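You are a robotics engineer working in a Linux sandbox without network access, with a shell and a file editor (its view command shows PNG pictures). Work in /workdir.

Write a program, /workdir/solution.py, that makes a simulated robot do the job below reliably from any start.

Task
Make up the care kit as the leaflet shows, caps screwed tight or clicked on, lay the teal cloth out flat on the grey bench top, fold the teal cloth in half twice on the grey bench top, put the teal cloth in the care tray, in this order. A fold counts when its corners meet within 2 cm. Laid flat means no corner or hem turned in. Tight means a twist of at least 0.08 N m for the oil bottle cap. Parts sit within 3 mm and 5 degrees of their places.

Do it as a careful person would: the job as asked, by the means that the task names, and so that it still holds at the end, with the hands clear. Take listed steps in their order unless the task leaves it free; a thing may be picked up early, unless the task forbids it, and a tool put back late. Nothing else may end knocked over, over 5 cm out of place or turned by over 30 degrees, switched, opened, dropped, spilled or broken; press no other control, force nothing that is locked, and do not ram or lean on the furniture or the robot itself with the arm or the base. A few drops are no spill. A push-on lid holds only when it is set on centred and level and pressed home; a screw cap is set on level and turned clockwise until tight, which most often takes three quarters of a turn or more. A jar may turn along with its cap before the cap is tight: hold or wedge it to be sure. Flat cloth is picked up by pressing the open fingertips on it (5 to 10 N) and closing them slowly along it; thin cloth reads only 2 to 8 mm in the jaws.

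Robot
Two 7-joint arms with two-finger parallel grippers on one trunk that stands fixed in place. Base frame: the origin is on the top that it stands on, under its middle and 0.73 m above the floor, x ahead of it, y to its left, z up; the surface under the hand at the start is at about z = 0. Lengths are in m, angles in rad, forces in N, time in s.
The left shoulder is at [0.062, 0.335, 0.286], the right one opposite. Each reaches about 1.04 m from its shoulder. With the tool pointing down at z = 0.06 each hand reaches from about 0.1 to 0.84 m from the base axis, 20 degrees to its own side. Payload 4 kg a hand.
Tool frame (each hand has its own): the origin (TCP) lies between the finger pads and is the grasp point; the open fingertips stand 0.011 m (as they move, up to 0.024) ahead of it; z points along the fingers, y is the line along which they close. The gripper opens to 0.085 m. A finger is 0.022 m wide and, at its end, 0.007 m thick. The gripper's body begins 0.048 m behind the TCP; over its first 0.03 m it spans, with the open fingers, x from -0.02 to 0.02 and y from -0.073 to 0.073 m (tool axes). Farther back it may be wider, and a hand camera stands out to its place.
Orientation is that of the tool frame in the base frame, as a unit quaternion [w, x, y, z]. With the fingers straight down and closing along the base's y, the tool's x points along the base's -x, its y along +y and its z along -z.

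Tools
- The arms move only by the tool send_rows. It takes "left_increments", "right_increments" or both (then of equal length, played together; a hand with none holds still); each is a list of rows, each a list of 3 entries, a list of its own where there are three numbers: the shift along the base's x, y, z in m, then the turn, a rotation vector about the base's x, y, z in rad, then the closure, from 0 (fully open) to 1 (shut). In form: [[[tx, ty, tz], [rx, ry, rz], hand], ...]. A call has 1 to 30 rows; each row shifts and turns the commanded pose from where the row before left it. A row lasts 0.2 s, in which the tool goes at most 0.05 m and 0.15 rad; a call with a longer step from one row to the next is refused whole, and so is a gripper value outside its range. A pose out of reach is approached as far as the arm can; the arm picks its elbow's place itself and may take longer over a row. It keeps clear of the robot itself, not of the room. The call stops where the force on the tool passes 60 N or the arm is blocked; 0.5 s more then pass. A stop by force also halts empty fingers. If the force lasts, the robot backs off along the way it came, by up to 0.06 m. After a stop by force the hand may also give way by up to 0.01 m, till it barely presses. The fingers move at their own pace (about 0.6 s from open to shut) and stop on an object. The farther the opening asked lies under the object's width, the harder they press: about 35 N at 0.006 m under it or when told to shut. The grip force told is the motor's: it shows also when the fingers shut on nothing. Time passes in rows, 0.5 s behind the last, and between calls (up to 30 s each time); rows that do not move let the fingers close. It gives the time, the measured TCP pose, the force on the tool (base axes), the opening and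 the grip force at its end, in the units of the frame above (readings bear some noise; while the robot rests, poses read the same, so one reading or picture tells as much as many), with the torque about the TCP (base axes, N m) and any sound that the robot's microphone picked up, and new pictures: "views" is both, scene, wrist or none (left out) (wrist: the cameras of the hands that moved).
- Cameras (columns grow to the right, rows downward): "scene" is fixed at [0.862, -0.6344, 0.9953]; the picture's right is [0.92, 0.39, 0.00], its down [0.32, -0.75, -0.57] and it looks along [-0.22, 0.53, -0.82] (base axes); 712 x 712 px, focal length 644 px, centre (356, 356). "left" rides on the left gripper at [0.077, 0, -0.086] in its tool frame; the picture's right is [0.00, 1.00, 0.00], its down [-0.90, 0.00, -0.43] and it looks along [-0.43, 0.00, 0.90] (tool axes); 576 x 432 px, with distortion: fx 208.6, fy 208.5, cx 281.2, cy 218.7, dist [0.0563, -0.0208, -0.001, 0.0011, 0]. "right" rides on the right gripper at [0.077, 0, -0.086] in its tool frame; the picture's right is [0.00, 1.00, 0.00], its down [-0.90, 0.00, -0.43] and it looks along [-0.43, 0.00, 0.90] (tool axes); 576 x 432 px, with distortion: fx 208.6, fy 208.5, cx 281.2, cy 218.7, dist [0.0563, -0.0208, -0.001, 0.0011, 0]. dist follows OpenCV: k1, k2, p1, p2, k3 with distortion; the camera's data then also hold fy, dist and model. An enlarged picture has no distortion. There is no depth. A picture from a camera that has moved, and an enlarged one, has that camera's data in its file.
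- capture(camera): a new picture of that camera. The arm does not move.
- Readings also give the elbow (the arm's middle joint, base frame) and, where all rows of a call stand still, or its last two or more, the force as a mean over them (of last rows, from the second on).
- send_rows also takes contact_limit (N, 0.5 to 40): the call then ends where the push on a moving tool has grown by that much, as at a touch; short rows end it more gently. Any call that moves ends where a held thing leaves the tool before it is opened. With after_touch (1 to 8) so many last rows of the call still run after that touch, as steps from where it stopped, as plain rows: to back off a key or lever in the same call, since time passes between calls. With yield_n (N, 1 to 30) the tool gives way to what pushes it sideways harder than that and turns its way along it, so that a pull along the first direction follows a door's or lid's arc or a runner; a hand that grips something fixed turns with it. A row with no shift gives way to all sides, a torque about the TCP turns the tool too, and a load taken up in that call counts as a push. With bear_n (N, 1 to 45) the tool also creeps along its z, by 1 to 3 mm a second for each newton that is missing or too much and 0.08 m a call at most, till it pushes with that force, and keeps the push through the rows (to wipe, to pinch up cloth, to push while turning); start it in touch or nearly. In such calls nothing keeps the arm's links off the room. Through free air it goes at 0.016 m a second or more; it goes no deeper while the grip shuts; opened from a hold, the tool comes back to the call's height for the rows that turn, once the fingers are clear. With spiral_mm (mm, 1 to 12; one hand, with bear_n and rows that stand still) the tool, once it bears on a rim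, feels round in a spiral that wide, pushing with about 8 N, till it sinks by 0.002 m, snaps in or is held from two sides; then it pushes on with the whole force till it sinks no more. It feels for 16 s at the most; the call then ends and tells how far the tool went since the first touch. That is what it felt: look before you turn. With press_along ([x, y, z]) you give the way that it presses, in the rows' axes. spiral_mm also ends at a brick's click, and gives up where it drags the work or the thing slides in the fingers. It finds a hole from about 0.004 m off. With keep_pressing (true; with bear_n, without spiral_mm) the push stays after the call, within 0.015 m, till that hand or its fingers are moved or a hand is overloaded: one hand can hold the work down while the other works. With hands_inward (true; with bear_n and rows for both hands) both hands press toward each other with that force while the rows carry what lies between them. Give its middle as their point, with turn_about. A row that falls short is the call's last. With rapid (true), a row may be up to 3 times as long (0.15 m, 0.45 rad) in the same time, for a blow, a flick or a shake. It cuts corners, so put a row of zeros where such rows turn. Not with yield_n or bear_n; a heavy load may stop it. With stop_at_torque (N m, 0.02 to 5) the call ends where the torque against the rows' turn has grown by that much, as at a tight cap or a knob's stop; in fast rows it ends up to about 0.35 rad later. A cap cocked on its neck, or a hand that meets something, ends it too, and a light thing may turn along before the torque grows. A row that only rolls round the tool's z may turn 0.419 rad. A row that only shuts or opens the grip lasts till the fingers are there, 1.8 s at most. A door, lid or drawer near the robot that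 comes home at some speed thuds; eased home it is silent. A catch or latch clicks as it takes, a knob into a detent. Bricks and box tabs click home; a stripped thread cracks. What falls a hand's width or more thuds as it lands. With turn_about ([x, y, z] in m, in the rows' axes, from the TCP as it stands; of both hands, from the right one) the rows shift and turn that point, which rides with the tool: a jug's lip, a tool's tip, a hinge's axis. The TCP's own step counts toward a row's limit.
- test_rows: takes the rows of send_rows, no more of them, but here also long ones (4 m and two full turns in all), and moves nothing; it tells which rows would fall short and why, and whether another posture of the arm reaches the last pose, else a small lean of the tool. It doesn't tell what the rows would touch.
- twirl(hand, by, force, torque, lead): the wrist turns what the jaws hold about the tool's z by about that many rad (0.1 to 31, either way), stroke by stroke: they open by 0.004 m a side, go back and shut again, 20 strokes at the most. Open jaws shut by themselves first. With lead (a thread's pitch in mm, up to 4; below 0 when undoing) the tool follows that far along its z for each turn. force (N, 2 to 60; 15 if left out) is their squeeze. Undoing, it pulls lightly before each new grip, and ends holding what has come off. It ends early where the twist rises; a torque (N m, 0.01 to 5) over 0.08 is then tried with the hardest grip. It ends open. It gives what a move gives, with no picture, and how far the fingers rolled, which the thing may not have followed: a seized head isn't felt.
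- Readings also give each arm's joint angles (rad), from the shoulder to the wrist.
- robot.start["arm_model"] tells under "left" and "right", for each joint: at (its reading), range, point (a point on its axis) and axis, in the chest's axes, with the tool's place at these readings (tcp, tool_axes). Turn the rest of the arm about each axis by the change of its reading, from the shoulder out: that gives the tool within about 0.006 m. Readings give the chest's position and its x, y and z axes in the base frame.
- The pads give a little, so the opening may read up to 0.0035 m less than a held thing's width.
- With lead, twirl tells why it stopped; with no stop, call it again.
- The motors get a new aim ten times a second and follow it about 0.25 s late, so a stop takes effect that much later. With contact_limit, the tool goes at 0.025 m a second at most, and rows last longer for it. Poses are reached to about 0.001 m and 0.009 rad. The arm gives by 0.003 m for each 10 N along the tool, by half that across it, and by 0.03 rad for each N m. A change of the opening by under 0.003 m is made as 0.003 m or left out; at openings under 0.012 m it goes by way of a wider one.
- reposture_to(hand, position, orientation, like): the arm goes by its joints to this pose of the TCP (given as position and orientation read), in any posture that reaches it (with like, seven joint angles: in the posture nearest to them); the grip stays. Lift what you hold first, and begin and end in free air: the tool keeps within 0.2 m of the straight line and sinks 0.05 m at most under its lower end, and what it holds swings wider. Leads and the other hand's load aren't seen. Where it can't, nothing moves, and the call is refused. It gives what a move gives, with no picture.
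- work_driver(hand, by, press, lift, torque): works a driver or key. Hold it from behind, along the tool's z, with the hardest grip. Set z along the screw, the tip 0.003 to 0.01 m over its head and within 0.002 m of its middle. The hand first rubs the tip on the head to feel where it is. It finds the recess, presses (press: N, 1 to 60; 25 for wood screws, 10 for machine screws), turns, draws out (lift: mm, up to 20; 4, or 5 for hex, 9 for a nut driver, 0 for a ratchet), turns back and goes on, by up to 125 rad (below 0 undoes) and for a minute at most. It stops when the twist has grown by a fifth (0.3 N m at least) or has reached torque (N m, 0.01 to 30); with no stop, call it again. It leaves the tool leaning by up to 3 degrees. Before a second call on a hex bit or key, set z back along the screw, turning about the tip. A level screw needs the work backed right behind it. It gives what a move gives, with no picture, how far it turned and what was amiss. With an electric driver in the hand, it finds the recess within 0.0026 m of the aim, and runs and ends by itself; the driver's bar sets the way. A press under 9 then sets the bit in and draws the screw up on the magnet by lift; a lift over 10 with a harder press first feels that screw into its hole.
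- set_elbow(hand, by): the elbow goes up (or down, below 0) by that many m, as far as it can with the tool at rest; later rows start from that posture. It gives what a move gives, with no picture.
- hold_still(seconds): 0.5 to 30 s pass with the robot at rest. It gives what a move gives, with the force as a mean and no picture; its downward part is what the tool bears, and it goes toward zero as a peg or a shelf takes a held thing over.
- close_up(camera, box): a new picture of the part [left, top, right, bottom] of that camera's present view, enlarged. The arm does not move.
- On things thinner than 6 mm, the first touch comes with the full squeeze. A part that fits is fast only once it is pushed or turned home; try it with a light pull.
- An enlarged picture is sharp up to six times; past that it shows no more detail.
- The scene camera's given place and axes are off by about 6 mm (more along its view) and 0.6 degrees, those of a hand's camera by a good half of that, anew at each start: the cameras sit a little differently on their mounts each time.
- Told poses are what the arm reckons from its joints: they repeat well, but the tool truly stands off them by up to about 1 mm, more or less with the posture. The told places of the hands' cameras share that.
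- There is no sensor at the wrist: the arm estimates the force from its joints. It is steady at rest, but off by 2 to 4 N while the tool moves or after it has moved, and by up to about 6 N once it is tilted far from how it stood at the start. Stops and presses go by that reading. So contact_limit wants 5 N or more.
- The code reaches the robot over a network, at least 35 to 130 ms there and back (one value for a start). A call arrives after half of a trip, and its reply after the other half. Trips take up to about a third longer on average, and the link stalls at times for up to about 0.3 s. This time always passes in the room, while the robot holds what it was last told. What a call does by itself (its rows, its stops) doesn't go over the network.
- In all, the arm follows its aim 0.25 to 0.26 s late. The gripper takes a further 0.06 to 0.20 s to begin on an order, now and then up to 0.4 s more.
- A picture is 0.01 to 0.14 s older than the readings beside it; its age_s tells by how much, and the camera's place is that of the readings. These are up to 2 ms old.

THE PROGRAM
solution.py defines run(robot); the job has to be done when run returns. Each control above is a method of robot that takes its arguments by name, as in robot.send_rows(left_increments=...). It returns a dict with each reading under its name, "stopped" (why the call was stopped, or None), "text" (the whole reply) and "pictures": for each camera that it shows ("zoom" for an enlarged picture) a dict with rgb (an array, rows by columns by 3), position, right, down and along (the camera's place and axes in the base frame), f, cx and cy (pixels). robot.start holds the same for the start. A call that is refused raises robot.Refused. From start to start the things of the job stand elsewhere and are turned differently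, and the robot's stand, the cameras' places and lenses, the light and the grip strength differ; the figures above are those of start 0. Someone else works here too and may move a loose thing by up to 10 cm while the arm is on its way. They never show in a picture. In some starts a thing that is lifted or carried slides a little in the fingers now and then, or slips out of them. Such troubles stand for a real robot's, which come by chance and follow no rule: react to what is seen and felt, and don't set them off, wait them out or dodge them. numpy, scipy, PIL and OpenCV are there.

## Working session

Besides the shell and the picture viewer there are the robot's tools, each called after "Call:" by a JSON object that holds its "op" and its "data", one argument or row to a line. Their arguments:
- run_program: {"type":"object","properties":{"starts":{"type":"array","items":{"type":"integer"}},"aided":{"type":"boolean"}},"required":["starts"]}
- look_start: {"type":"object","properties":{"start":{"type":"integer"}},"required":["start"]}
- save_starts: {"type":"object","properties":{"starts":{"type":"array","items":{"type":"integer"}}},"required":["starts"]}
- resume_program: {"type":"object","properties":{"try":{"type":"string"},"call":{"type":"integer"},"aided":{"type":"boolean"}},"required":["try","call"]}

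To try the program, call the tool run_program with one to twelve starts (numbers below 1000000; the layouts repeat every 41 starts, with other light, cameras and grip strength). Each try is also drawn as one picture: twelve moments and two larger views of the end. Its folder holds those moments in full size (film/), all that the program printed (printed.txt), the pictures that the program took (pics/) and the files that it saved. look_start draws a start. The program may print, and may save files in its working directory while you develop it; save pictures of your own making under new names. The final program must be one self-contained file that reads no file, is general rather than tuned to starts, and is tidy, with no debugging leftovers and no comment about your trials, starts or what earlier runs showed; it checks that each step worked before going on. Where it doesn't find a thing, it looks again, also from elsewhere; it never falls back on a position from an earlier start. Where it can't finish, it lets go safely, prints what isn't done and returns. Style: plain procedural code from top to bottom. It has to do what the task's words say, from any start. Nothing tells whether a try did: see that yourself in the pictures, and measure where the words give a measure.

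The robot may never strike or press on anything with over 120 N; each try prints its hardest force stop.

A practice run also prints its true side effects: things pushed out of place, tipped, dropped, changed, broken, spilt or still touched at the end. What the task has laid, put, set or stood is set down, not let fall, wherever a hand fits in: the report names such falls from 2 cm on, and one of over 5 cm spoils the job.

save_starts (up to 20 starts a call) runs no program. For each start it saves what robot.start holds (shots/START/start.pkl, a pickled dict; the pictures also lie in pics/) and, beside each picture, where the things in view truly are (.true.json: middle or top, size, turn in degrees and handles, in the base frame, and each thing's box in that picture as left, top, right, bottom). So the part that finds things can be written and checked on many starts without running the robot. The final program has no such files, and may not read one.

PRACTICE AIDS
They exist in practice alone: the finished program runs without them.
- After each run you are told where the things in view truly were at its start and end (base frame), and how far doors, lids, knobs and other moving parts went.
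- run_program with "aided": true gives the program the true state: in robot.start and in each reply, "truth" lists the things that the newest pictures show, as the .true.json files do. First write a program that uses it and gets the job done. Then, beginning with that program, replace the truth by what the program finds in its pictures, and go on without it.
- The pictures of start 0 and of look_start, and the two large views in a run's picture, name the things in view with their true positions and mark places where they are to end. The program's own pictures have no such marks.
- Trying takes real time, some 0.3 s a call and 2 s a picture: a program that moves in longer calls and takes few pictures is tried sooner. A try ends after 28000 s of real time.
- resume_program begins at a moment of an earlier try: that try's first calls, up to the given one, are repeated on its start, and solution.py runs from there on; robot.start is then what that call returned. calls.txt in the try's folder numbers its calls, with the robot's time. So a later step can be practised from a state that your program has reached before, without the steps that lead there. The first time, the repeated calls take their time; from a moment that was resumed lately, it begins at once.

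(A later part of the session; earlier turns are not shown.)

Call:
{"op": "run_program", "data": {
  "starts": [0,1,2,3,7,8,9,11,13,15,19,25],
  "aided": true
}}

```text
start 0: the program ran to its end; ended at 720 s after 375 calls; force stops 0; side effects: none; picture: runs/033_start0/film.png
truly, at the start (base frame, m): care tray middle [0.551, 0.288, 0.015], turned 82.0 degrees; beeswax tin middle [0.685, 0.477, 0.028], turned -174.0 degrees; wood soap bottle middle [0.551, 0.453, 0.054], turned 161.0 degrees; worktop oil bottle middle [0.49, 0.464, 0.061], turned 92.0 degrees; oil bottle cap middle [0.442, 0.526, 0.015], turned -42.0 degrees; soap bottle cap middle [0.55, 0.516, 0.018], turned 160.0 degrees; beeswax tin lid middle [0.62, 0.582, 0.012], turned 62.0 degrees; teal cloth middle [0.516, -0.014, 0.019], its own corners [[0.54, -0.124, 0.001], [0.534, -0.014, 0.001], [0.412, 0.083, 0.011], [0.575, -0.045, 0.001]], 24% lying open; grey bench top top [0.34, 0.113, 0.0], turned 90.0 degrees; care tray top [0.586, 0.284, 0.006], turned 82.0 degrees; worktop care leaflet middle [0.26, 0.112, 0.133], turned 90.0 degrees; care goods board middle [0.573, 0.503, 0.004], turned 92.0 degrees; beige shorts middle [0.217, 0.555, 0.037], its own corners (two of the hem, then the upper outer ends) [[0.226, 0.606, 0.005], [0.107, 0.599, 0.005], [0.094, 0.49, 0.009], [0.244, 0.465, 0.007]], the middle of its top edge [0.139, 0.536, 0.005], 19% lying open; laser bracket middle [0.76, 0.723, 0.311], slid to -0.0 (shut 0.0, open 0.16); clothes tub middle [0.205, 0.561, 0.03], turned -180.0 degrees
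truly, at the end (base frame, m): care tray middle [0.551, 0.288, 0.015], turned 82.0 degrees; beeswax tin middle [0.685, 0.477, 0.028], turned -174.0 degrees; wood soap bottle middle [0.551, 0.453, 0.054], turned 161.0 degrees; worktop oil bottle middle [0.49, 0.464, 0.061], turned 92.0 degrees; oil bottle cap middle [0.442, 0.526, 0.015], turned -42.0 degrees; soap bottle cap middle [0.55, 0.516, 0.018], turned 160.0 degrees; beeswax tin lid middle [0.62, 0.582, 0.012], turned 62.0 degrees; teal cloth middle [0.592, 0.249, 0.022], its own corners [[0.679, 0.34, 0.028], [0.524, 0.244, 0.033], [0.619, 0.286, 0.007], [0.62, 0.29, 0.008]], 30% lying open; grey bench top top [0.34, 0.113, 0.0], turned 90.0 degrees; care tray top [0.586, 0.284, 0.006], turned 82.0 degrees; worktop care leaflet middle [0.26, 0.112, 0.133], turned 90.0 degrees; care goods board middle [0.573, 0.503, 0.004], turned 92.0 degrees
truly, parts that move: laser bracket slides from 0 (shut) to 160 (open) mm: -0 at the start, -0 to -0 on the way, -0 at the end; laser pole crank turns from 0 (shut) to 2880 (open) degrees: -0 at the start, -0 to -0 on the way, -0 at the end

start 1: the program ran to its end; ended at 486 s after 253 calls; force stops 0; side effects: none; picture: runs/033_start1/film.png
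truly, at the start (base frame, m): care tray middle [0.51, 0.302, 0.015], turned 3.0 degrees; beeswax tin middle [0.644, 0.518, 0.028], turned 90.0 degrees; wood soap bottle middle [0.543, 0.498, 0.054], turned 166.0 degrees; worktop oil bottle middle [0.402, 0.519, 0.05], turned -90.0 degrees; oil bottle cap middle [0.49, 0.476, 0.014], turned 15.0 degrees; soap bottle cap middle [0.587, 0.57, 0.018], turned -74.0 degrees; beeswax tin lid middle [0.566, 0.67, 0.007], turned 134.0 degrees; teal cloth middle [0.559, 0.095, 0.02], its own corners [[0.616, 0.002, 0.002], [0.604, 0.099, 0.007], [0.438, 0.151, 0.004], [0.611, 0.097, 0.008]], 17% lying open; grey bench top top [0.34, 0.162, 0.0], turned 90.0 degrees; care tray top [0.511, 0.267, 0.006], turned 3.0 degrees; worktop care leaflet middle [0.26, 0.162, 0.133], turned 90.0 degrees; beige shorts middle [0.217, 0.605, 0.037], its own corners (two of the hem, then the upper outer ends) [[0.226, 0.656, 0.005], [0.107, 0.649, 0.005], [0.094, 0.54, 0.009], [0.243, 0.515, 0.007]], the middle of its top edge [0.139, 0.586, 0.005], 19% lying open; care goods board middle [0.56, 0.55, 0.004], turned 90.0 degrees; clothes tub middle [0.204, 0.611, 0.03], turned 180.0 degrees
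truly, at the end (base frame, m): care tray middle [0.51, 0.302, 0.015], turned 3.0 degrees; beeswax tin middle [0.644, 0.518, 0.028], turned 90.0 degrees; wood soap bottle middle [0.543, 0.498, 0.054], turned 166.0 degrees; worktop oil bottle middle [0.402, 0.519, 0.05], turned -90.0 degrees; oil bottle cap middle [0.49, 0.476, 0.014], turned 15.0 degrees; soap bottle cap middle [0.587, 0.57, 0.018], turned -74.0 degrees; beeswax tin lid middle [0.566, 0.67, 0.007], turned 134.0 degrees; teal cloth middle [0.618, -0.112, 0.001], its own corners [[0.471, 0.037, 0.001], [0.471, -0.258, 0.001], [0.756, -0.257, -0.02], [0.758, 0.032, -0.004]], 96% lying open; grey bench top top [0.34, 0.162, 0.0], turned 90.0 degrees; care tray top [0.511, 0.267, 0.006], turned 3.0 degrees
truly, parts that move: laser bracket slides from 0 (shut) to 160 (open) mm: -0 at the start, -0 to -0 on the way, -0 at the end

start 2: the program ran to its end; ended at 478 s after 240 calls; force stops 0; side effects: none; picture: runs/033_start2/film.png
truly, at the start (base frame, m): care tray middle [0.533, 0.308, 0.015], turned 91.0 degrees; beeswax tin middle [0.644, 0.468, 0.028], turned 90.0 degrees; wood soap bottle middle [0.56, 0.464, 0.054], turned 90.0 degrees; worktop oil bottle middle [0.492, 0.455, 0.061], turned 135.0 degrees; oil bottle cap middle [0.495, 0.531, 0.017], turned 126.0 degrees; soap bottle cap middle [0.502, 0.611, 0.01], turned 169.0 degrees; beeswax tin lid middle [0.623, 0.58, 0.012], turned 44.0 degrees; teal cloth middle [0.571, 0.004, 0.021], its own corners [[0.606, -0.1, 0.001], [0.588, -0.012, 0.002], [0.482, 0.105, 0.001], [0.61, -0.014, 0.035]], 19% lying open; grey bench top top [0.34, 0.112, 0.0], turned 90.0 degrees; care tray top [0.568, 0.308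, 0.006], turned 91.0 degrees; worktop care leaflet middle [0.26, 0.112, 0.133], turned 90.0 degrees; care goods board middle [0.56, 0.5, 0.004], turned 90.0 degrees; beige shorts middle [0.217, 0.555, 0.037], its own corners (two of the hem, then the upper outer ends) [[0.227, 0.606, 0.005], [0.107, 0.599, 0.005], [0.095, 0.49, 0.009], [0.244, 0.465, 0.007]], the middle of its top edge [0.14, 0.536, 0.005], 19% lying open; laser bracket middle [0.76, 0.723, 0.311], slid to -0.0 (shut 0.0, open 0.16); clothes tub middle [0.205, 0.561, 0.03], turned 180.0 degrees
truly, at the end (base frame, m): care tray middle [0.533, 0.308, 0.015], turned 91.0 degrees; beeswax tin middle [0.644, 0.468, 0.028], turned 90.0 degrees; wood soap bottle middle [0.56, 0.464, 0.054], turned 90.0 degrees; worktop oil bottle middle [0.492, 0.455, 0.061], turned 135.0 degrees; oil bottle cap middle [0.495, 0.531, 0.017], turned 126.0 degrees; soap bottle cap middle [0.502, 0.611, 0.01], turned 169.0 degrees; beeswax tin lid middle [0.623, 0.58, 0.012], turned 44.0 degrees; teal cloth middle [0.589, 0.285, 0.018], its own corners [[0.66, 0.378, 0.015], [0.574, 0.321, 0.007], [0.59, 0.317, 0.007], [0.645, 0.373, 0.018]], 28% lying open; grey bench top top [0.34, 0.112, 0.0], turned 90.0 degrees; care tray top [0.568, 0.308, 0.006], turned 91.0 degrees; care goods board middle [0.56, 0.5, 0.004], turned 90.0 degrees; worktop care leaflet middle [0.26, 0.112, 0.133], turned 90.0 degrees
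truly, parts that move: laser bracket slides from 0 (shut) to 160 (open) mm: -0 at the start, -0 to -0 on the way, -0 at the end; laser pole crank turns from 0 (shut) to 2880 (open) degrees: -0 at the start, -0 to -0 on the way, -0 at the end

start 3: the program ran to its end; ended at 563 s after 279 calls; force stops 0; side effects: none; picture: runs/033_start3/film.png
truly, at the start (base frame, m): care tray middle [0.564, 0.303, 0.015], turned 98.0 degrees; beeswax tin middle [0.694, 0.55, 0.026], turned -90.0 degrees; wood soap bottle middle [0.56, 0.464, 0.054], turned 90.0 degrees; worktop oil bottle middle [0.476, 0.464, 0.061], turned 90.0 degrees; oil bottle cap middle [0.444, 0.518, 0.017], turned 32.0 degrees; soap bottle cap middle [0.614, 0.62, 0.01], turned -170.0 degrees; beeswax tin lid middle [0.528, 0.57, 0.013], turned -32.0 degrees; teal cloth middle [0.506, -0.011, 0.021], its own corners [[0.542, -0.131, 0.004], [0.509, -0.019, 0.001], [0.405, 0.068, 0.001], [0.566, -0.012, 0.011]], 21% lying open; grey bench top top [0.34, 0.113, 0.0], turned 90.0 degrees; care tray top [0.598, 0.308, 0.006], turned 98.0 degrees; worktop care leaflet middle [0.26, 0.112, 0.133], turned 90.0 degrees; care goods board middle [0.56, 0.5, 0.004], turned 90.0 degrees; beige shorts middle [0.217, 0.555, 0.037], its own corners (two of the hem, then the upper outer ends) [[0.226, 0.606, 0.005], [0.107, 0.599, 0.005], [0.094, 0.49, 0.009], [0.244, 0.465, 0.007]], the middle of its top edge [0.139, 0.536, 0.005], 19% lying open; clothes tub middle [0.205, 0.561, 0.03], turned -180.0 degrees
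truly, at the end (base frame, m): care tray middle [0.564, 0.303, 0.015], turned 98.0 degrees; beeswax tin middle [0.694, 0.55, 0.026], turned -90.0 degrees; wood soap bottle middle [0.56, 0.464, 0.054], turned 90.0 degrees; worktop oil bottle middle [0.476, 0.464, 0.061], turned 90.0 degrees; oil bottle cap middle [0.444, 0.518, 0.017], turned 32.0 degrees; soap bottle cap middle [0.614, 0.62, 0.01], turned -170.0 degrees; beeswax tin lid middle [0.528, 0.57, 0.013], turned -32.0 degrees; teal cloth middle [0.612, -0.085, 0.002], its own corners [[0.748, 0.06, -0.006], [0.472, 0.066, 0.001], [0.465, -0.228, 0.001], [0.757, -0.232, -0.004]], 96% lying open; grey bench top top [0.34, 0.113, 0.0], turned 90.0 degrees; care tray top [0.598, 0.308, 0.006], turned 98.0 degrees
truly, parts that move: laser bracket slides from 0 (shut) to 160 (open) mm: -0 at the start, -0 to -0 on the way, -0 at the end; laser pole crank turns from 0 (shut) to 2880 (open) degrees: -0 at the start, -0 to -0 on the way, -0 at the end; spares carton right bottom flap turns from 90 (shut) to 0 (open) degrees: -0 at the start, -0 to -0 on the way, -0 at the end; spares carton back bottom flap turns from 90 (shut) to 0 (open) degrees: 0 at the start, 0 to 0 on the way, 0 at the end; spares carton front bottom flap turns from 90 (shut) to 0 (open) degrees: 0 at the start, 0 to 0 on the way, 0 at the end; spares carton left bottom flap turns from 90 (shut) to 0 (open) degrees: 0 at the start, 0 to 0 on the way, 0 at the end

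start 7: the program ran to its end; ended at 334 s after 170 calls; force stops 0; side effects: none; picture: runs/033_start7/film.png
truly, at the start (base frame, m): care tray middle [0.522, 0.293, 0.015], turned 90.0 degrees; beeswax tin middle [0.696, 0.457, 0.026], turned -31.0 degrees; wood soap bottle middle [0.56, 0.464, 0.054], turned 90.0 degrees; worktop oil bottle middle [0.476, 0.464, 0.061], turned 90.0 degrees; oil bottle cap middle [0.476, 0.538, 0.017], turned 90.0 degrees; soap bottle cap middle [0.536, 0.602, 0.01], turned 90.0 degrees; beeswax tin lid middle [0.624, 0.617, 0.007], turned 33.0 degrees; teal cloth middle [0.499, 0.015, 0.018], its own corners [[0.541, -0.095, 0.001], [0.521, 0.005, 0.002], [0.387, 0.109, 0.001], [0.567, 0.026, 0.01]], 23% lying open; grey bench top top [0.34, 0.113, 0.0], turned 90.0 degrees; care tray top [0.557, 0.293, 0.006], turned 90.0 degrees; worktop care leaflet middle [0.26, 0.112, 0.133], turned 90.0 degrees; care goods board middle [0.56, 0.5, 0.004], turned 90.0 degrees; laser bracket middle [0.76, 0.723, 0.311], slid to -0.0 (shut 0.0, open 0.16); beige shorts middle [0.217, 0.555, 0.037], its own corners (two of the hem, then the upper outer ends) [[0.226, 0.606, 0.005], [0.107, 0.599, 0.005], [0.094, 0.49, 0.009], [0.244, 0.465, 0.007]], the middle of its top edge [0.139, 0.536, 0.005], 19% lying open; clothes tub middle [0.205, 0.561, 0.03], turned -180.0 degrees; blue quick clamp release tab middle [0.507, 0.941, 0.163], slid to -0.0 (shut 0.0, open 0.004)
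truly, at the end (base frame, m): care tray middle [0.522, 0.293, 0.015], turned 90.0 degrees; beeswax tin middle [0.696, 0.457, 0.026], turned -31.0 degrees; wood soap bottle middle [0.56, 0.464, 0.054], turned 90.0 degrees; worktop oil bottle middle [0.476, 0.464, 0.061], turned 90.0 degrees; oil bottle cap middle [0.476, 0.538, 0.017], turned 90.0 degrees; soap bottle cap middle [0.536, 0.602, 0.01], turned 90.0 degrees; beeswax tin lid middle [0.624, 0.617, 0.007], turned 33.0 degrees; teal cloth middle [0.533, -0.048, 0.004], its own corners [[0.399, 0.101, 0.001], [0.68, 0.077, 0.001], [0.66, -0.126, 0.001], [0.403, -0.156, 0.001]], 82% lying open; grey bench top top [0.34, 0.113, 0.0], turned 90.0 degrees; care tray top [0.557, 0.293, 0.006], turned 90.0 degrees; worktop care leaflet middle [0.26, 0.112, 0.133], turned 90.0 degrees
truly, parts that move: laser bracket slides from 0 (shut) to 160 (open) mm: -0 at the start, -0 to -0 on the way, -0 at the end; blue quick clamp release tab slides from 0 (shut) to 4 (open) mm: -0 at the start, -0 to -0 on the way, -0 at the end; laser pole crank turns from 0 (shut) to 2880 (open) degrees: -0 at the start, -0 to -0 on the way, -0 at the end

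start 8: the program ran to its end; ended at 434 s after 214 calls; force stops 0; side effects: none; picture: runs/033_start8/film.png
truly, at the start (base frame, m): care tray middle [0.539, 0.219, 0.015], turned 31.0 degrees; beeswax tin middle [0.681, 0.454, 0.028], turned -71.0 degrees; wood soap bottle middle [0.605, 0.364, 0.018], turned 179.0 degrees; worktop oil bottle middle [0.476, 0.464, 0.061], turned 90.0 degrees; oil bottle cap middle [0.464, 0.522, 0.017], turned 176.0 degrees; soap bottle cap middle [0.562, 0.613, 0.01], turned -135.0 degrees; beeswax tin lid middle [0.637, 0.571, 0.013], turned -73.0 degrees; teal cloth middle [0.568, 0.038, 0.03], its own corners [[0.606, -0.071, 0.001], [0.582, 0.052, 0.001], [0.492, 0.162, 0.007], [0.615, 0.039, 0.02]], 19% lying open; grey bench top top [0.34, 0.113, 0.0], turned 90.0 degrees; care tray top [0.557, 0.189, 0.006], turned 31.0 degrees; worktop care leaflet middle [0.26, 0.112, 0.133], turned 90.0 degrees; care goods board middle [0.56, 0.5, 0.004], turned 90.0 degrees; beige shorts middle [0.217, 0.555, 0.037], its own corners (two of the hem, then the upper outer ends) [[0.226, 0.606, 0.005], [0.107, 0.599, 0.005], [0.094, 0.49, 0.009], [0.244, 0.465, 0.007]], the middle of its top edge [0.139, 0.536, 0.005], 19% lying open; clothes tub middle [0.205, 0.561, 0.03], turned -180.0 degrees; laser bracket middle [0.76, 0.723, 0.311], slid to -0.0 (shut 0.0, open 0.16)
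truly, at the end (base frame, m): care tray middle [0.539, 0.219, 0.015], turned 31.0 degrees; beeswax tin middle [0.681, 0.454, 0.028], turned -71.0 degrees; wood soap bottle middle [0.605, 0.364, 0.018], turned 179.0 degrees; worktop oil bottle middle [0.476, 0.464, 0.061], turned 90.0 degrees; oil bottle cap middle [0.464, 0.522, 0.017], turned 176.0 degrees; soap bottle cap middle [0.562, 0.613, 0.01], turned -135.0 degrees; beeswax tin lid middle [0.637, 0.571, 0.013], turned -73.0 degrees; teal cloth middle [0.519, -0.148, 0.003], its own corners [[0.658, 0.002, 0.008], [0.659, -0.288, 0.001], [0.402, -0.292, 0.001], [0.372, -0.017, 0.008]], 90% lying open; grey bench top top [0.34, 0.113, 0.0], turned 90.0 degrees; care tray top [0.557, 0.189, 0.006], turned 31.0 degrees; worktop care leaflet middle [0.26, 0.112, 0.133], turned 90.0 degrees
truly, parts that move: laser bracket slides from 0 (shut) to 160 (open) mm: -0 at the start, -0 to -0 on the way, -0 at the end; laser pole crank turns from 0 (shut) to 2880 (open) degrees: -0 at the start, -0 to -0 on the way, -0 at the end; pilot drill battery release button slides from 0 (shut) to 4 (open) mm: -0 at the start, -0 to -0 on the way, -0 at the end

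start 9: the program ran to its end; ended at 576 s after 291 calls; force stops 0; side effects: none; picture: runs/033_start9/film.png
truly, at the start (base frame, m): care tray middle [0.555, 0.289, 0.015], turned 91.0 degrees; beeswax tin middle [0.591, 0.459, 0.028], turned 144.0 degrees; wood soap bottle middle [0.654, 0.535, 0.054], turned -179.0 degrees; worktop oil bottle middle [0.4, 0.446, 0.055], turned 111.0 degrees; oil bottle cap middle [0.515, 0.481, 0.017], turned -146.0 degrees; soap bottle cap middle [0.56, 0.538, 0.018], turned 90.0 degrees; beeswax tin lid middle [0.575, 0.616, 0.007], turned -131.0 degrees; teal cloth middle [0.511, 0.011, 0.019], its own corners [[0.533, -0.102, 0.001], [0.51, 0.001, 0.001], [0.423, 0.113, 0.001], [0.561, -0.009, 0.024]], 21% lying open; grey bench top top [0.34, 0.113, 0.0], turned 90.0 degrees; care tray top [0.59, 0.29, 0.006], turned 91.0 degrees; worktop care leaflet middle [0.26, 0.112, 0.133], turned 90.0 degrees; beige shorts middle [0.217, 0.555, 0.037], its own corners (two of the hem, then the upper outer ends) [[0.226, 0.606, 0.005], [0.106, 0.599, 0.005], [0.093, 0.49, 0.009], [0.243, 0.465, 0.007]], the middle of its top edge [0.138, 0.537, 0.005], 19% lying open; care goods board middle [0.56, 0.5, 0.004], turned 90.0 degrees; clothes tub middle [0.204, 0.561, 0.03], turned 180.0 degrees; laser bracket middle [0.76, 0.723, 0.311], slid to -0.0 (shut 0.0, open 0.16)
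truly, at the end (base frame, m): care tray middle [0.555, 0.289, 0.015], turned 91.0 degrees; beeswax tin middle [0.591, 0.459, 0.028], turned 144.0 degrees; wood soap bottle middle [0.654, 0.535, 0.054], turned -179.0 degrees; worktop oil bottle middle [0.4, 0.446, 0.055], turned 111.0 degrees; oil bottle cap middle [0.515, 0.481, 0.017], turned -146.0 degrees; soap bottle cap middle [0.56, 0.538, 0.018], turned 90.0 degrees; beeswax tin lid middle [0.575, 0.616, 0.007], turned -131.0 degrees; teal cloth middle [0.611, -0.097, 0.002], its own corners [[0.759, -0.245, 0.003], [0.74, 0.048, 0.001], [0.468, 0.055, 0.001], [0.464, -0.237, 0.006]], 95% lying open; grey bench top top [0.34, 0.113, 0.0], turned 90.0 degrees; care tray top [0.59, 0.29, 0.006], turned 91.0 degrees
truly, parts that move: laser bracket slides from 0 (shut) to 160 (open) mm: -0 at the start, -0 to -0 on the way, -0 at the end; laser pole crank turns from 0 (shut) to 2880 (open) degrees: -0 at the start, -0 to -0 on the way, -0 at the end

start 11: the program ran to its end; ended at 389 s after 197 calls; force stops 0; side effects: none; picture: runs/033_start11/film.png
truly, at the start (base frame, m): care tray middle [0.52, 0.302, 0.015], turned 89.0 degrees; beeswax tin middle [0.644, 0.468, 0.028], turned 90.0 degrees; wood soap bottle middle [0.527, 0.443, 0.054], turned 24.0 degrees; worktop oil bottle middle [0.466, 0.451, 0.061], turned -93.0 degrees; oil bottle cap middle [0.454, 0.559, 0.017], turned 8.0 degrees; soap bottle cap middle [0.549, 0.511, 0.018], turned 104.0 degrees; beeswax tin lid middle [0.527, 0.619, 0.007], turned -61.0 degrees; teal cloth middle [0.523, -0.009, 0.018], its own corners [[0.571, -0.115, 0.001], [0.532, -0.025, 0.003], [0.434, 0.071, 0.001], [0.485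, -0.03, 0.001]], 22% lying open; grey bench top top [0.34, 0.112, 0.0], turned 90.0 degrees; care tray top [0.555, 0.301, 0.006], turned 89.0 degrees; worktop care leaflet middle [0.26, 0.112, 0.133], turned 90.0 degrees; care goods board middle [0.56, 0.5, 0.004], turned 90.0 degrees; beige shorts middle [0.217, 0.555, 0.037], its own corners (two of the hem, then the upper outer ends) [[0.227, 0.606, 0.005], [0.107, 0.599, 0.005], [0.095, 0.49, 0.009], [0.244, 0.465, 0.007]], the middle of its top edge [0.14, 0.536, 0.005], 19% lying open; laser bracket middle [0.76, 0.723, 0.311], slid to -0.0 (shut 0.0, open 0.16); clothes tub middle [0.205, 0.561, 0.03], turned 180.0 degrees; blue quick clamp middle [0.495, 0.934, 0.163], turned 90.0 degrees
truly, at the end (base frame, m): care tray middle [0.52, 0.302, 0.015], turned 89.0 degrees; beeswax tin middle [0.644, 0.468, 0.028], turned 90.0 degrees; wood soap bottle middle [0.527, 0.443, 0.054], turned 24.0 degrees; worktop oil bottle middle [0.466, 0.451, 0.061], turned -93.0 degrees; oil bottle cap middle [0.454, 0.559, 0.017], turned 8.0 degrees; soap bottle cap middle [0.549, 0.511, 0.018], turned 104.0 degrees; beeswax tin lid middle [0.527, 0.619, 0.007], turned -61.0 degrees; teal cloth middle [0.539, -0.021, 0.002], its own corners [[0.68, 0.127, 0.011], [0.42, 0.118, 0.003], [0.391, -0.166, 0.005], [0.685, -0.163, 0.001]], 96% lying open; grey bench top top [0.34, 0.112, 0.0], turned 90.0 degrees; care tray top [0.555, 0.301, 0.006], turned 89.0 degrees; worktop care leaflet middle [0.26, 0.112, 0.133], turned 90.0 degrees
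truly, parts that move: laser bracket slides from 0 (shut) to 160 (open) mm: -0 at the start, -0 to -0 on the way, -0 at the end; blue quick clamp release tab slides from 0 (shut) to 4 (open) mm: -0 at the start, -0 to -0 on the way, -0 at the end; laser pole crank turns from 0 (shut) to 2880 (open) degrees: -0 at the start, -0 to -0 on the way, -0 at the end; spares carton front bottom flap turns from 90 (shut) to 0 (open) degrees: 0 at the start, 0 to 0 on the way, 0 at the end

start 13: the program ran to its end; ended at 469 s after 229 calls; force stops 0; side effects: none; picture: runs/033_start13/film.png
truly, at the start (base frame, m): care tray middle [0.547, 0.239, 0.015], turned -6.0 degrees; beeswax tin middle [0.655, 0.446, 0.028], turned -129.0 degrees; wood soap bottle middle [0.538, 0.443, 0.054], turned -13.0 degrees; worktop oil bottle middle [0.475, 0.48, 0.061], turned 153.0 degrees; oil bottle cap middle [0.467, 0.572, 0.014], turned -67.0 degrees; soap bottle cap middle [0.545, 0.548, 0.018], turned -145.0 degrees; beeswax tin lid middle [0.613, 0.582, 0.011], turned -4.0 degrees; teal cloth middle [0.588, 0.032, 0.022], its own corners [[0.641, -0.058, 0.001], [0.612, 0.039, 0.001], [0.487, 0.11, 0.001], [0.633, 0.023, 0.045]], 16% lying open; grey bench top top [0.34, 0.113, 0.0], turned 90.0 degrees; care tray top [0.543, 0.204, 0.006], turned -6.0 degrees; worktop care leaflet middle [0.26, 0.112, 0.133], turned 90.0 degrees; care goods board middle [0.56, 0.5, 0.004], turned 90.0 degrees; laser bracket middle [0.76, 0.723, 0.311], slid to -0.0 (shut 0.0, open 0.16); beige shorts middle [0.217, 0.555, 0.037], its own corners (two of the hem, then the upper outer ends) [[0.226, 0.606, 0.005], [0.107, 0.599, 0.005], [0.094, 0.49, 0.009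], [0.244, 0.465, 0.007]], the middle of its top edge [0.139, 0.536, 0.005], 19% lying open; clothes tub middle [0.205, 0.561, 0.03], turned -180.0 degrees
truly, at the end (base frame, m): care tray middle [0.547, 0.239, 0.015], turned -6.0 degrees; beeswax tin middle [0.655, 0.446, 0.028], turned -129.0 degrees; wood soap bottle middle [0.538, 0.443, 0.054], turned -13.0 degrees; worktop oil bottle middle [0.475, 0.48, 0.061], turned 153.0 degrees; oil bottle cap middle [0.467, 0.572, 0.014], turned -67.0 degrees; soap bottle cap middle [0.545, 0.548, 0.018], turned -145.0 degrees; beeswax tin lid middle [0.613, 0.582, 0.011], turned -4.0 degrees; teal cloth middle [0.608, -0.135, 0.003], its own corners [[0.469, 0.009, 0.001], [0.718, 0.012, 0.003], [0.758, -0.276, -0.004], [0.468, -0.277, 0.001]], 91% lying open; grey bench top top [0.34, 0.113, 0.0], turned 90.0 degrees; care tray top [0.543, 0.204, 0.006], turned -6.0 degrees; worktop care leaflet middle [0.26, 0.112, 0.133], turned 90.0 degrees
truly, parts that move: laser bracket slides from 0 (shut) to 160 (open) mm: -0 at the start, -0 to -0 on the way, -0 at the end; laser pole crank turns from 0 (shut) to 2880 (open) degrees: -0 at the start, -0 to -0 on the way, -0 at the end; blue quick clamp release tab slides from 0 (shut) to 4 (open) mm: -0 at the start, -0 to -0 on the way, -0 at the end

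start 15: the program ran to its end; ended at 429 s after 220 calls; force stops 0; side effects: none; picture: runs/033_start15/film.png
truly, at the start (base frame, m): care tray middle [0.549, 0.291, 0.015], turned 88.0 degrees; beeswax tin middle [0.691, 0.471, 0.027], turned 170.0 degrees; wood soap bottle middle [0.58, 0.463, 0.054], turned -163.0 degrees; worktop oil bottle middle [0.445, 0.472, 0.061], turned 38.0 degrees; oil bottle cap middle [0.427, 0.575, 0.013], turned -41.0 degrees; soap bottle cap middle [0.515, 0.52, 0.018], turned 13.0 degrees; beeswax tin lid middle [0.53, 0.595, 0.011], turned -76.0 degrees; teal cloth middle [0.508, 0.019, 0.016], its own corners [[0.546, -0.096, 0.004], [0.536, 0.005, 0.001], [0.411, 0.081, 0.001], [0.477, -0.018, 0.017]], 22% lying open; grey bench top top [0.34, 0.112, 0.0], turned 90.0 degrees; care tray top [0.584, 0.289, 0.006], turned 88.0 degrees; worktop care leaflet middle [0.26, 0.112, 0.133], turned 90.0 degrees; care goods board middle [0.559, 0.509, 0.004], turned 92.0 degrees; beige shorts middle [0.217, 0.555, 0.037], its own corners (two of the hem, then the upper outer ends) [[0.227, 0.606, 0.005], [0.107, 0.599, 0.005], [0.095, 0.49, 0.009], [0.244, 0.465, 0.007]], the middle of its top edge [0.14, 0.536, 0.005], 19% lying open; clothes tub middle [0.205, 0.561, 0.03], turned 180.0 degrees; laser bracket middle [0.76, 0.723, 0.311], slid to -0.0 (shut 0.0, open 0.16)
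truly, at the end (base frame, m): care tray middle [0.549, 0.291, 0.015], turned 88.0 degrees; beeswax tin middle [0.691, 0.471, 0.027], turned 170.0 degrees; wood soap bottle middle [0.58, 0.463, 0.054], turned -163.0 degrees; worktop oil bottle middle [0.445, 0.472, 0.061], turned 38.0 degrees; oil bottle cap middle [0.427, 0.575, 0.013], turned -41.0 degrees; soap bottle cap middle [0.515, 0.52, 0.018], turned 13.0 degrees; beeswax tin lid middle [0.53, 0.595, 0.011], turned -76.0 degrees; teal cloth middle [0.619, -0.092, 0.001], its own corners [[0.751, 0.06, -0.003], [0.471, 0.052, 0.001], [0.485, -0.24, 0.001], [0.745, -0.23, -0.03]], 94% lying open; grey bench top top [0.34, 0.112, 0.0], turned 90.0 degrees; care tray top [0.584, 0.289, 0.006], turned 88.0 degrees
truly, parts that move: laser bracket slides from 0 (shut) to 160 (open) mm: -0 at the start, -0 to -0 on the way, -0 at the end; laser pole crank turns from 0 (shut) to 2880 (open) degrees: -0 at the start, -0 to -0 on the way, -0 at the end; blue quick clamp release tab slides from 0 (shut) to 4 (open) mm: -0 at the start, -0 to -0 on the way, -0 at the end

start 19: the program ran to its end; ended at 514 s after 268 calls; force stops 0; side effects: none; picture: runs/033_start19/film.png
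truly, at the start (base frame, m): care tray middle [0.55, 0.252, 0.015], turned 68.0 degrees; beeswax tin middle [0.68, 0.455, 0.028], turned 34.0 degrees; wood soap bottle middle [0.579, 0.461, 0.054], turned 91.0 degrees; worktop oil bottle middle [0.459, 0.472, 0.061], turned 150.0 degrees; oil bottle cap middle [0.494, 0.534, 0.017], turned 91.0 degrees; soap bottle cap middle [0.524, 0.617, 0.01], turned 46.0 degrees; beeswax tin lid middle [0.616, 0.617, 0.007], turned 44.0 degrees; teal cloth middle [0.513, 0.007, 0.017], its own corners [[0.561, -0.107, 0.003], [0.548, -0.007, 0.001], [0.413, 0.085, 0.001], [0.501, -0.027, 0.025]], 22% lying open; grey bench top top [0.34, 0.112, 0.0], turned 90.0 degrees; care tray top [0.582, 0.239, 0.006], turned 68.0 degrees; worktop care leaflet middle [0.26, 0.112, 0.133], turned 90.0 degrees; care goods board middle [0.579, 0.497, 0.004], turned 91.0 degrees; beige shorts middle [0.217, 0.555, 0.037], its own corners (two of the hem, then the upper outer ends) [[0.227, 0.606, 0.005], [0.107, 0.599, 0.005], [0.095, 0.49, 0.009], [0.244, 0.465, 0.007]], the middle of its top edge [0.14, 0.536, 0.005], 19% lying open; clothes tub middle [0.205, 0.561, 0.03], turned 180.0 degrees; laser bracket middle [0.76, 0.723, 0.311], slid to -0.0 (shut 0.0, open 0.16)
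truly, at the end (base frame, m): care tray middle [0.55, 0.252, 0.015], turned 68.0 degrees; beeswax tin middle [0.68, 0.455, 0.028], turned 34.0 degrees; wood soap bottle middle [0.579, 0.461, 0.054], turned 91.0 degrees; worktop oil bottle middle [0.459, 0.472, 0.061], turned 150.0 degrees; oil bottle cap middle [0.494, 0.534, 0.017], turned 91.0 degrees; soap bottle cap middle [0.524, 0.617, 0.01], turned 46.0 degrees; beeswax tin lid middle [0.616, 0.617, 0.007], turned 44.0 degrees; teal cloth middle [0.609, -0.097, 0.002], its own corners [[0.469, 0.056, 0.002], [0.461, -0.238, 0.001], [0.752, -0.247, -0.003], [0.746, 0.039, -0.009]], 96% lying open; grey bench top top [0.34, 0.112, 0.0], turned 90.0 degrees; care tray top [0.582, 0.239, 0.006], turned 68.0 degrees; worktop care leaflet middle [0.26, 0.112, 0.133], turned 90.0 degrees
truly, parts that move: laser bracket slides from 0 (shut) to 160 (open) mm: -0 at the start, -0 to -0 on the way, -0 at the end; laser pole crank turns from 0 (shut) to 2880 (open) degrees: -0 at the start, -0 to -0 on the way, -0 at the end

start 25: the program ran to its end; ended at 415 s after 215 calls; force stops 0; side effects: none; picture: runs/033_start25/film.png
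truly, at the start (base frame, m): care tray middle [0.554, 0.339, 0.015], turned 91.0 degrees; beeswax tin middle [0.644, 0.518, 0.028], turned 90.0 degrees; wood soap bottle middle [0.56, 0.514, 0.054], turned 90.0 degrees; worktop oil bottle middle [0.476, 0.514, 0.061], turned 90.0 degrees; oil bottle cap middle [0.44, 0.577, 0.017], turned 58.0 degrees; soap bottle cap middle [0.615, 0.67, 0.01], turned 98.0 degrees; beeswax tin lid middle [0.527, 0.603, 0.015], turned 2.0 degrees; teal cloth middle [0.567, 0.066, 0.017], its own corners [[0.602, -0.055, 0.002], [0.595, 0.049, 0.001], [0.47, 0.14, 0.001], [0.519, 0.035, 0.001]], 23% lying open; grey bench top top [0.34, 0.163, 0.0], turned 90.0 degrees; care tray top [0.589, 0.339, 0.006], turned 91.0 degrees; care goods board middle [0.56, 0.55, 0.004], turned 90.0 degrees; worktop care leaflet middle [0.26, 0.162, 0.133], turned 90.0 degrees; beige shorts middle [0.217, 0.605, 0.037], its own corners (two of the hem, then the upper outer ends) [[0.226, 0.656, 0.005], [0.107, 0.649, 0.005], [0.094, 0.54, 0.009], [0.244, 0.515, 0.007]], the middle of its top edge [0.139, 0.586, 0.005], 19% lying open; laser bracket middle [0.76, 0.773, 0.311], slid to -0.0 (shut 0.0, open 0.16); clothes tub middle [0.205, 0.611, 0.03], turned -180.0 degrees; blue quick clamp release tab middle [0.507, 0.991, 0.163], slid to -0.0 (shut 0.0, open 0.004)
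truly, at the end (base frame, m): care tray middle [0.554, 0.339, 0.015], turned 91.0 degrees; beeswax tin middle [0.644, 0.518, 0.028], turned 90.0 degrees; wood soap bottle middle [0.56, 0.514, 0.054], turned 90.0 degrees; worktop oil bottle middle [0.476, 0.514, 0.061], turned 90.0 degrees; oil bottle cap middle [0.44, 0.577, 0.017], turned 58.0 degrees; soap bottle cap middle [0.615, 0.67, 0.01], turned 98.0 degrees; beeswax tin lid middle [0.527, 0.603, 0.015], turned 2.0 degrees; teal cloth middle [0.541, -0.017, 0.004], its own corners [[0.672, -0.168, 0.009], [0.674, 0.122, 0.009], [0.397, 0.087, 0.005], [0.414, -0.14, 0.002]], 86% lying open; grey bench top top [0.34, 0.163, 0.0], turned 90.0 degrees; care tray top [0.589, 0.339, 0.006], turned 91.0 degrees; worktop care leaflet middle [0.26, 0.162, 0.133], turned 90.0 degrees
truly, parts that move: laser bracket slides from 0 (shut) to 160 (open) mm: -0 at the start, -0 to -0 on the way, -0 at the end; blue quick clamp release tab slides from 0 (shut) to 4 (open) mm: -0 at the start, -0 to -0 on the way, -0 at the end
```

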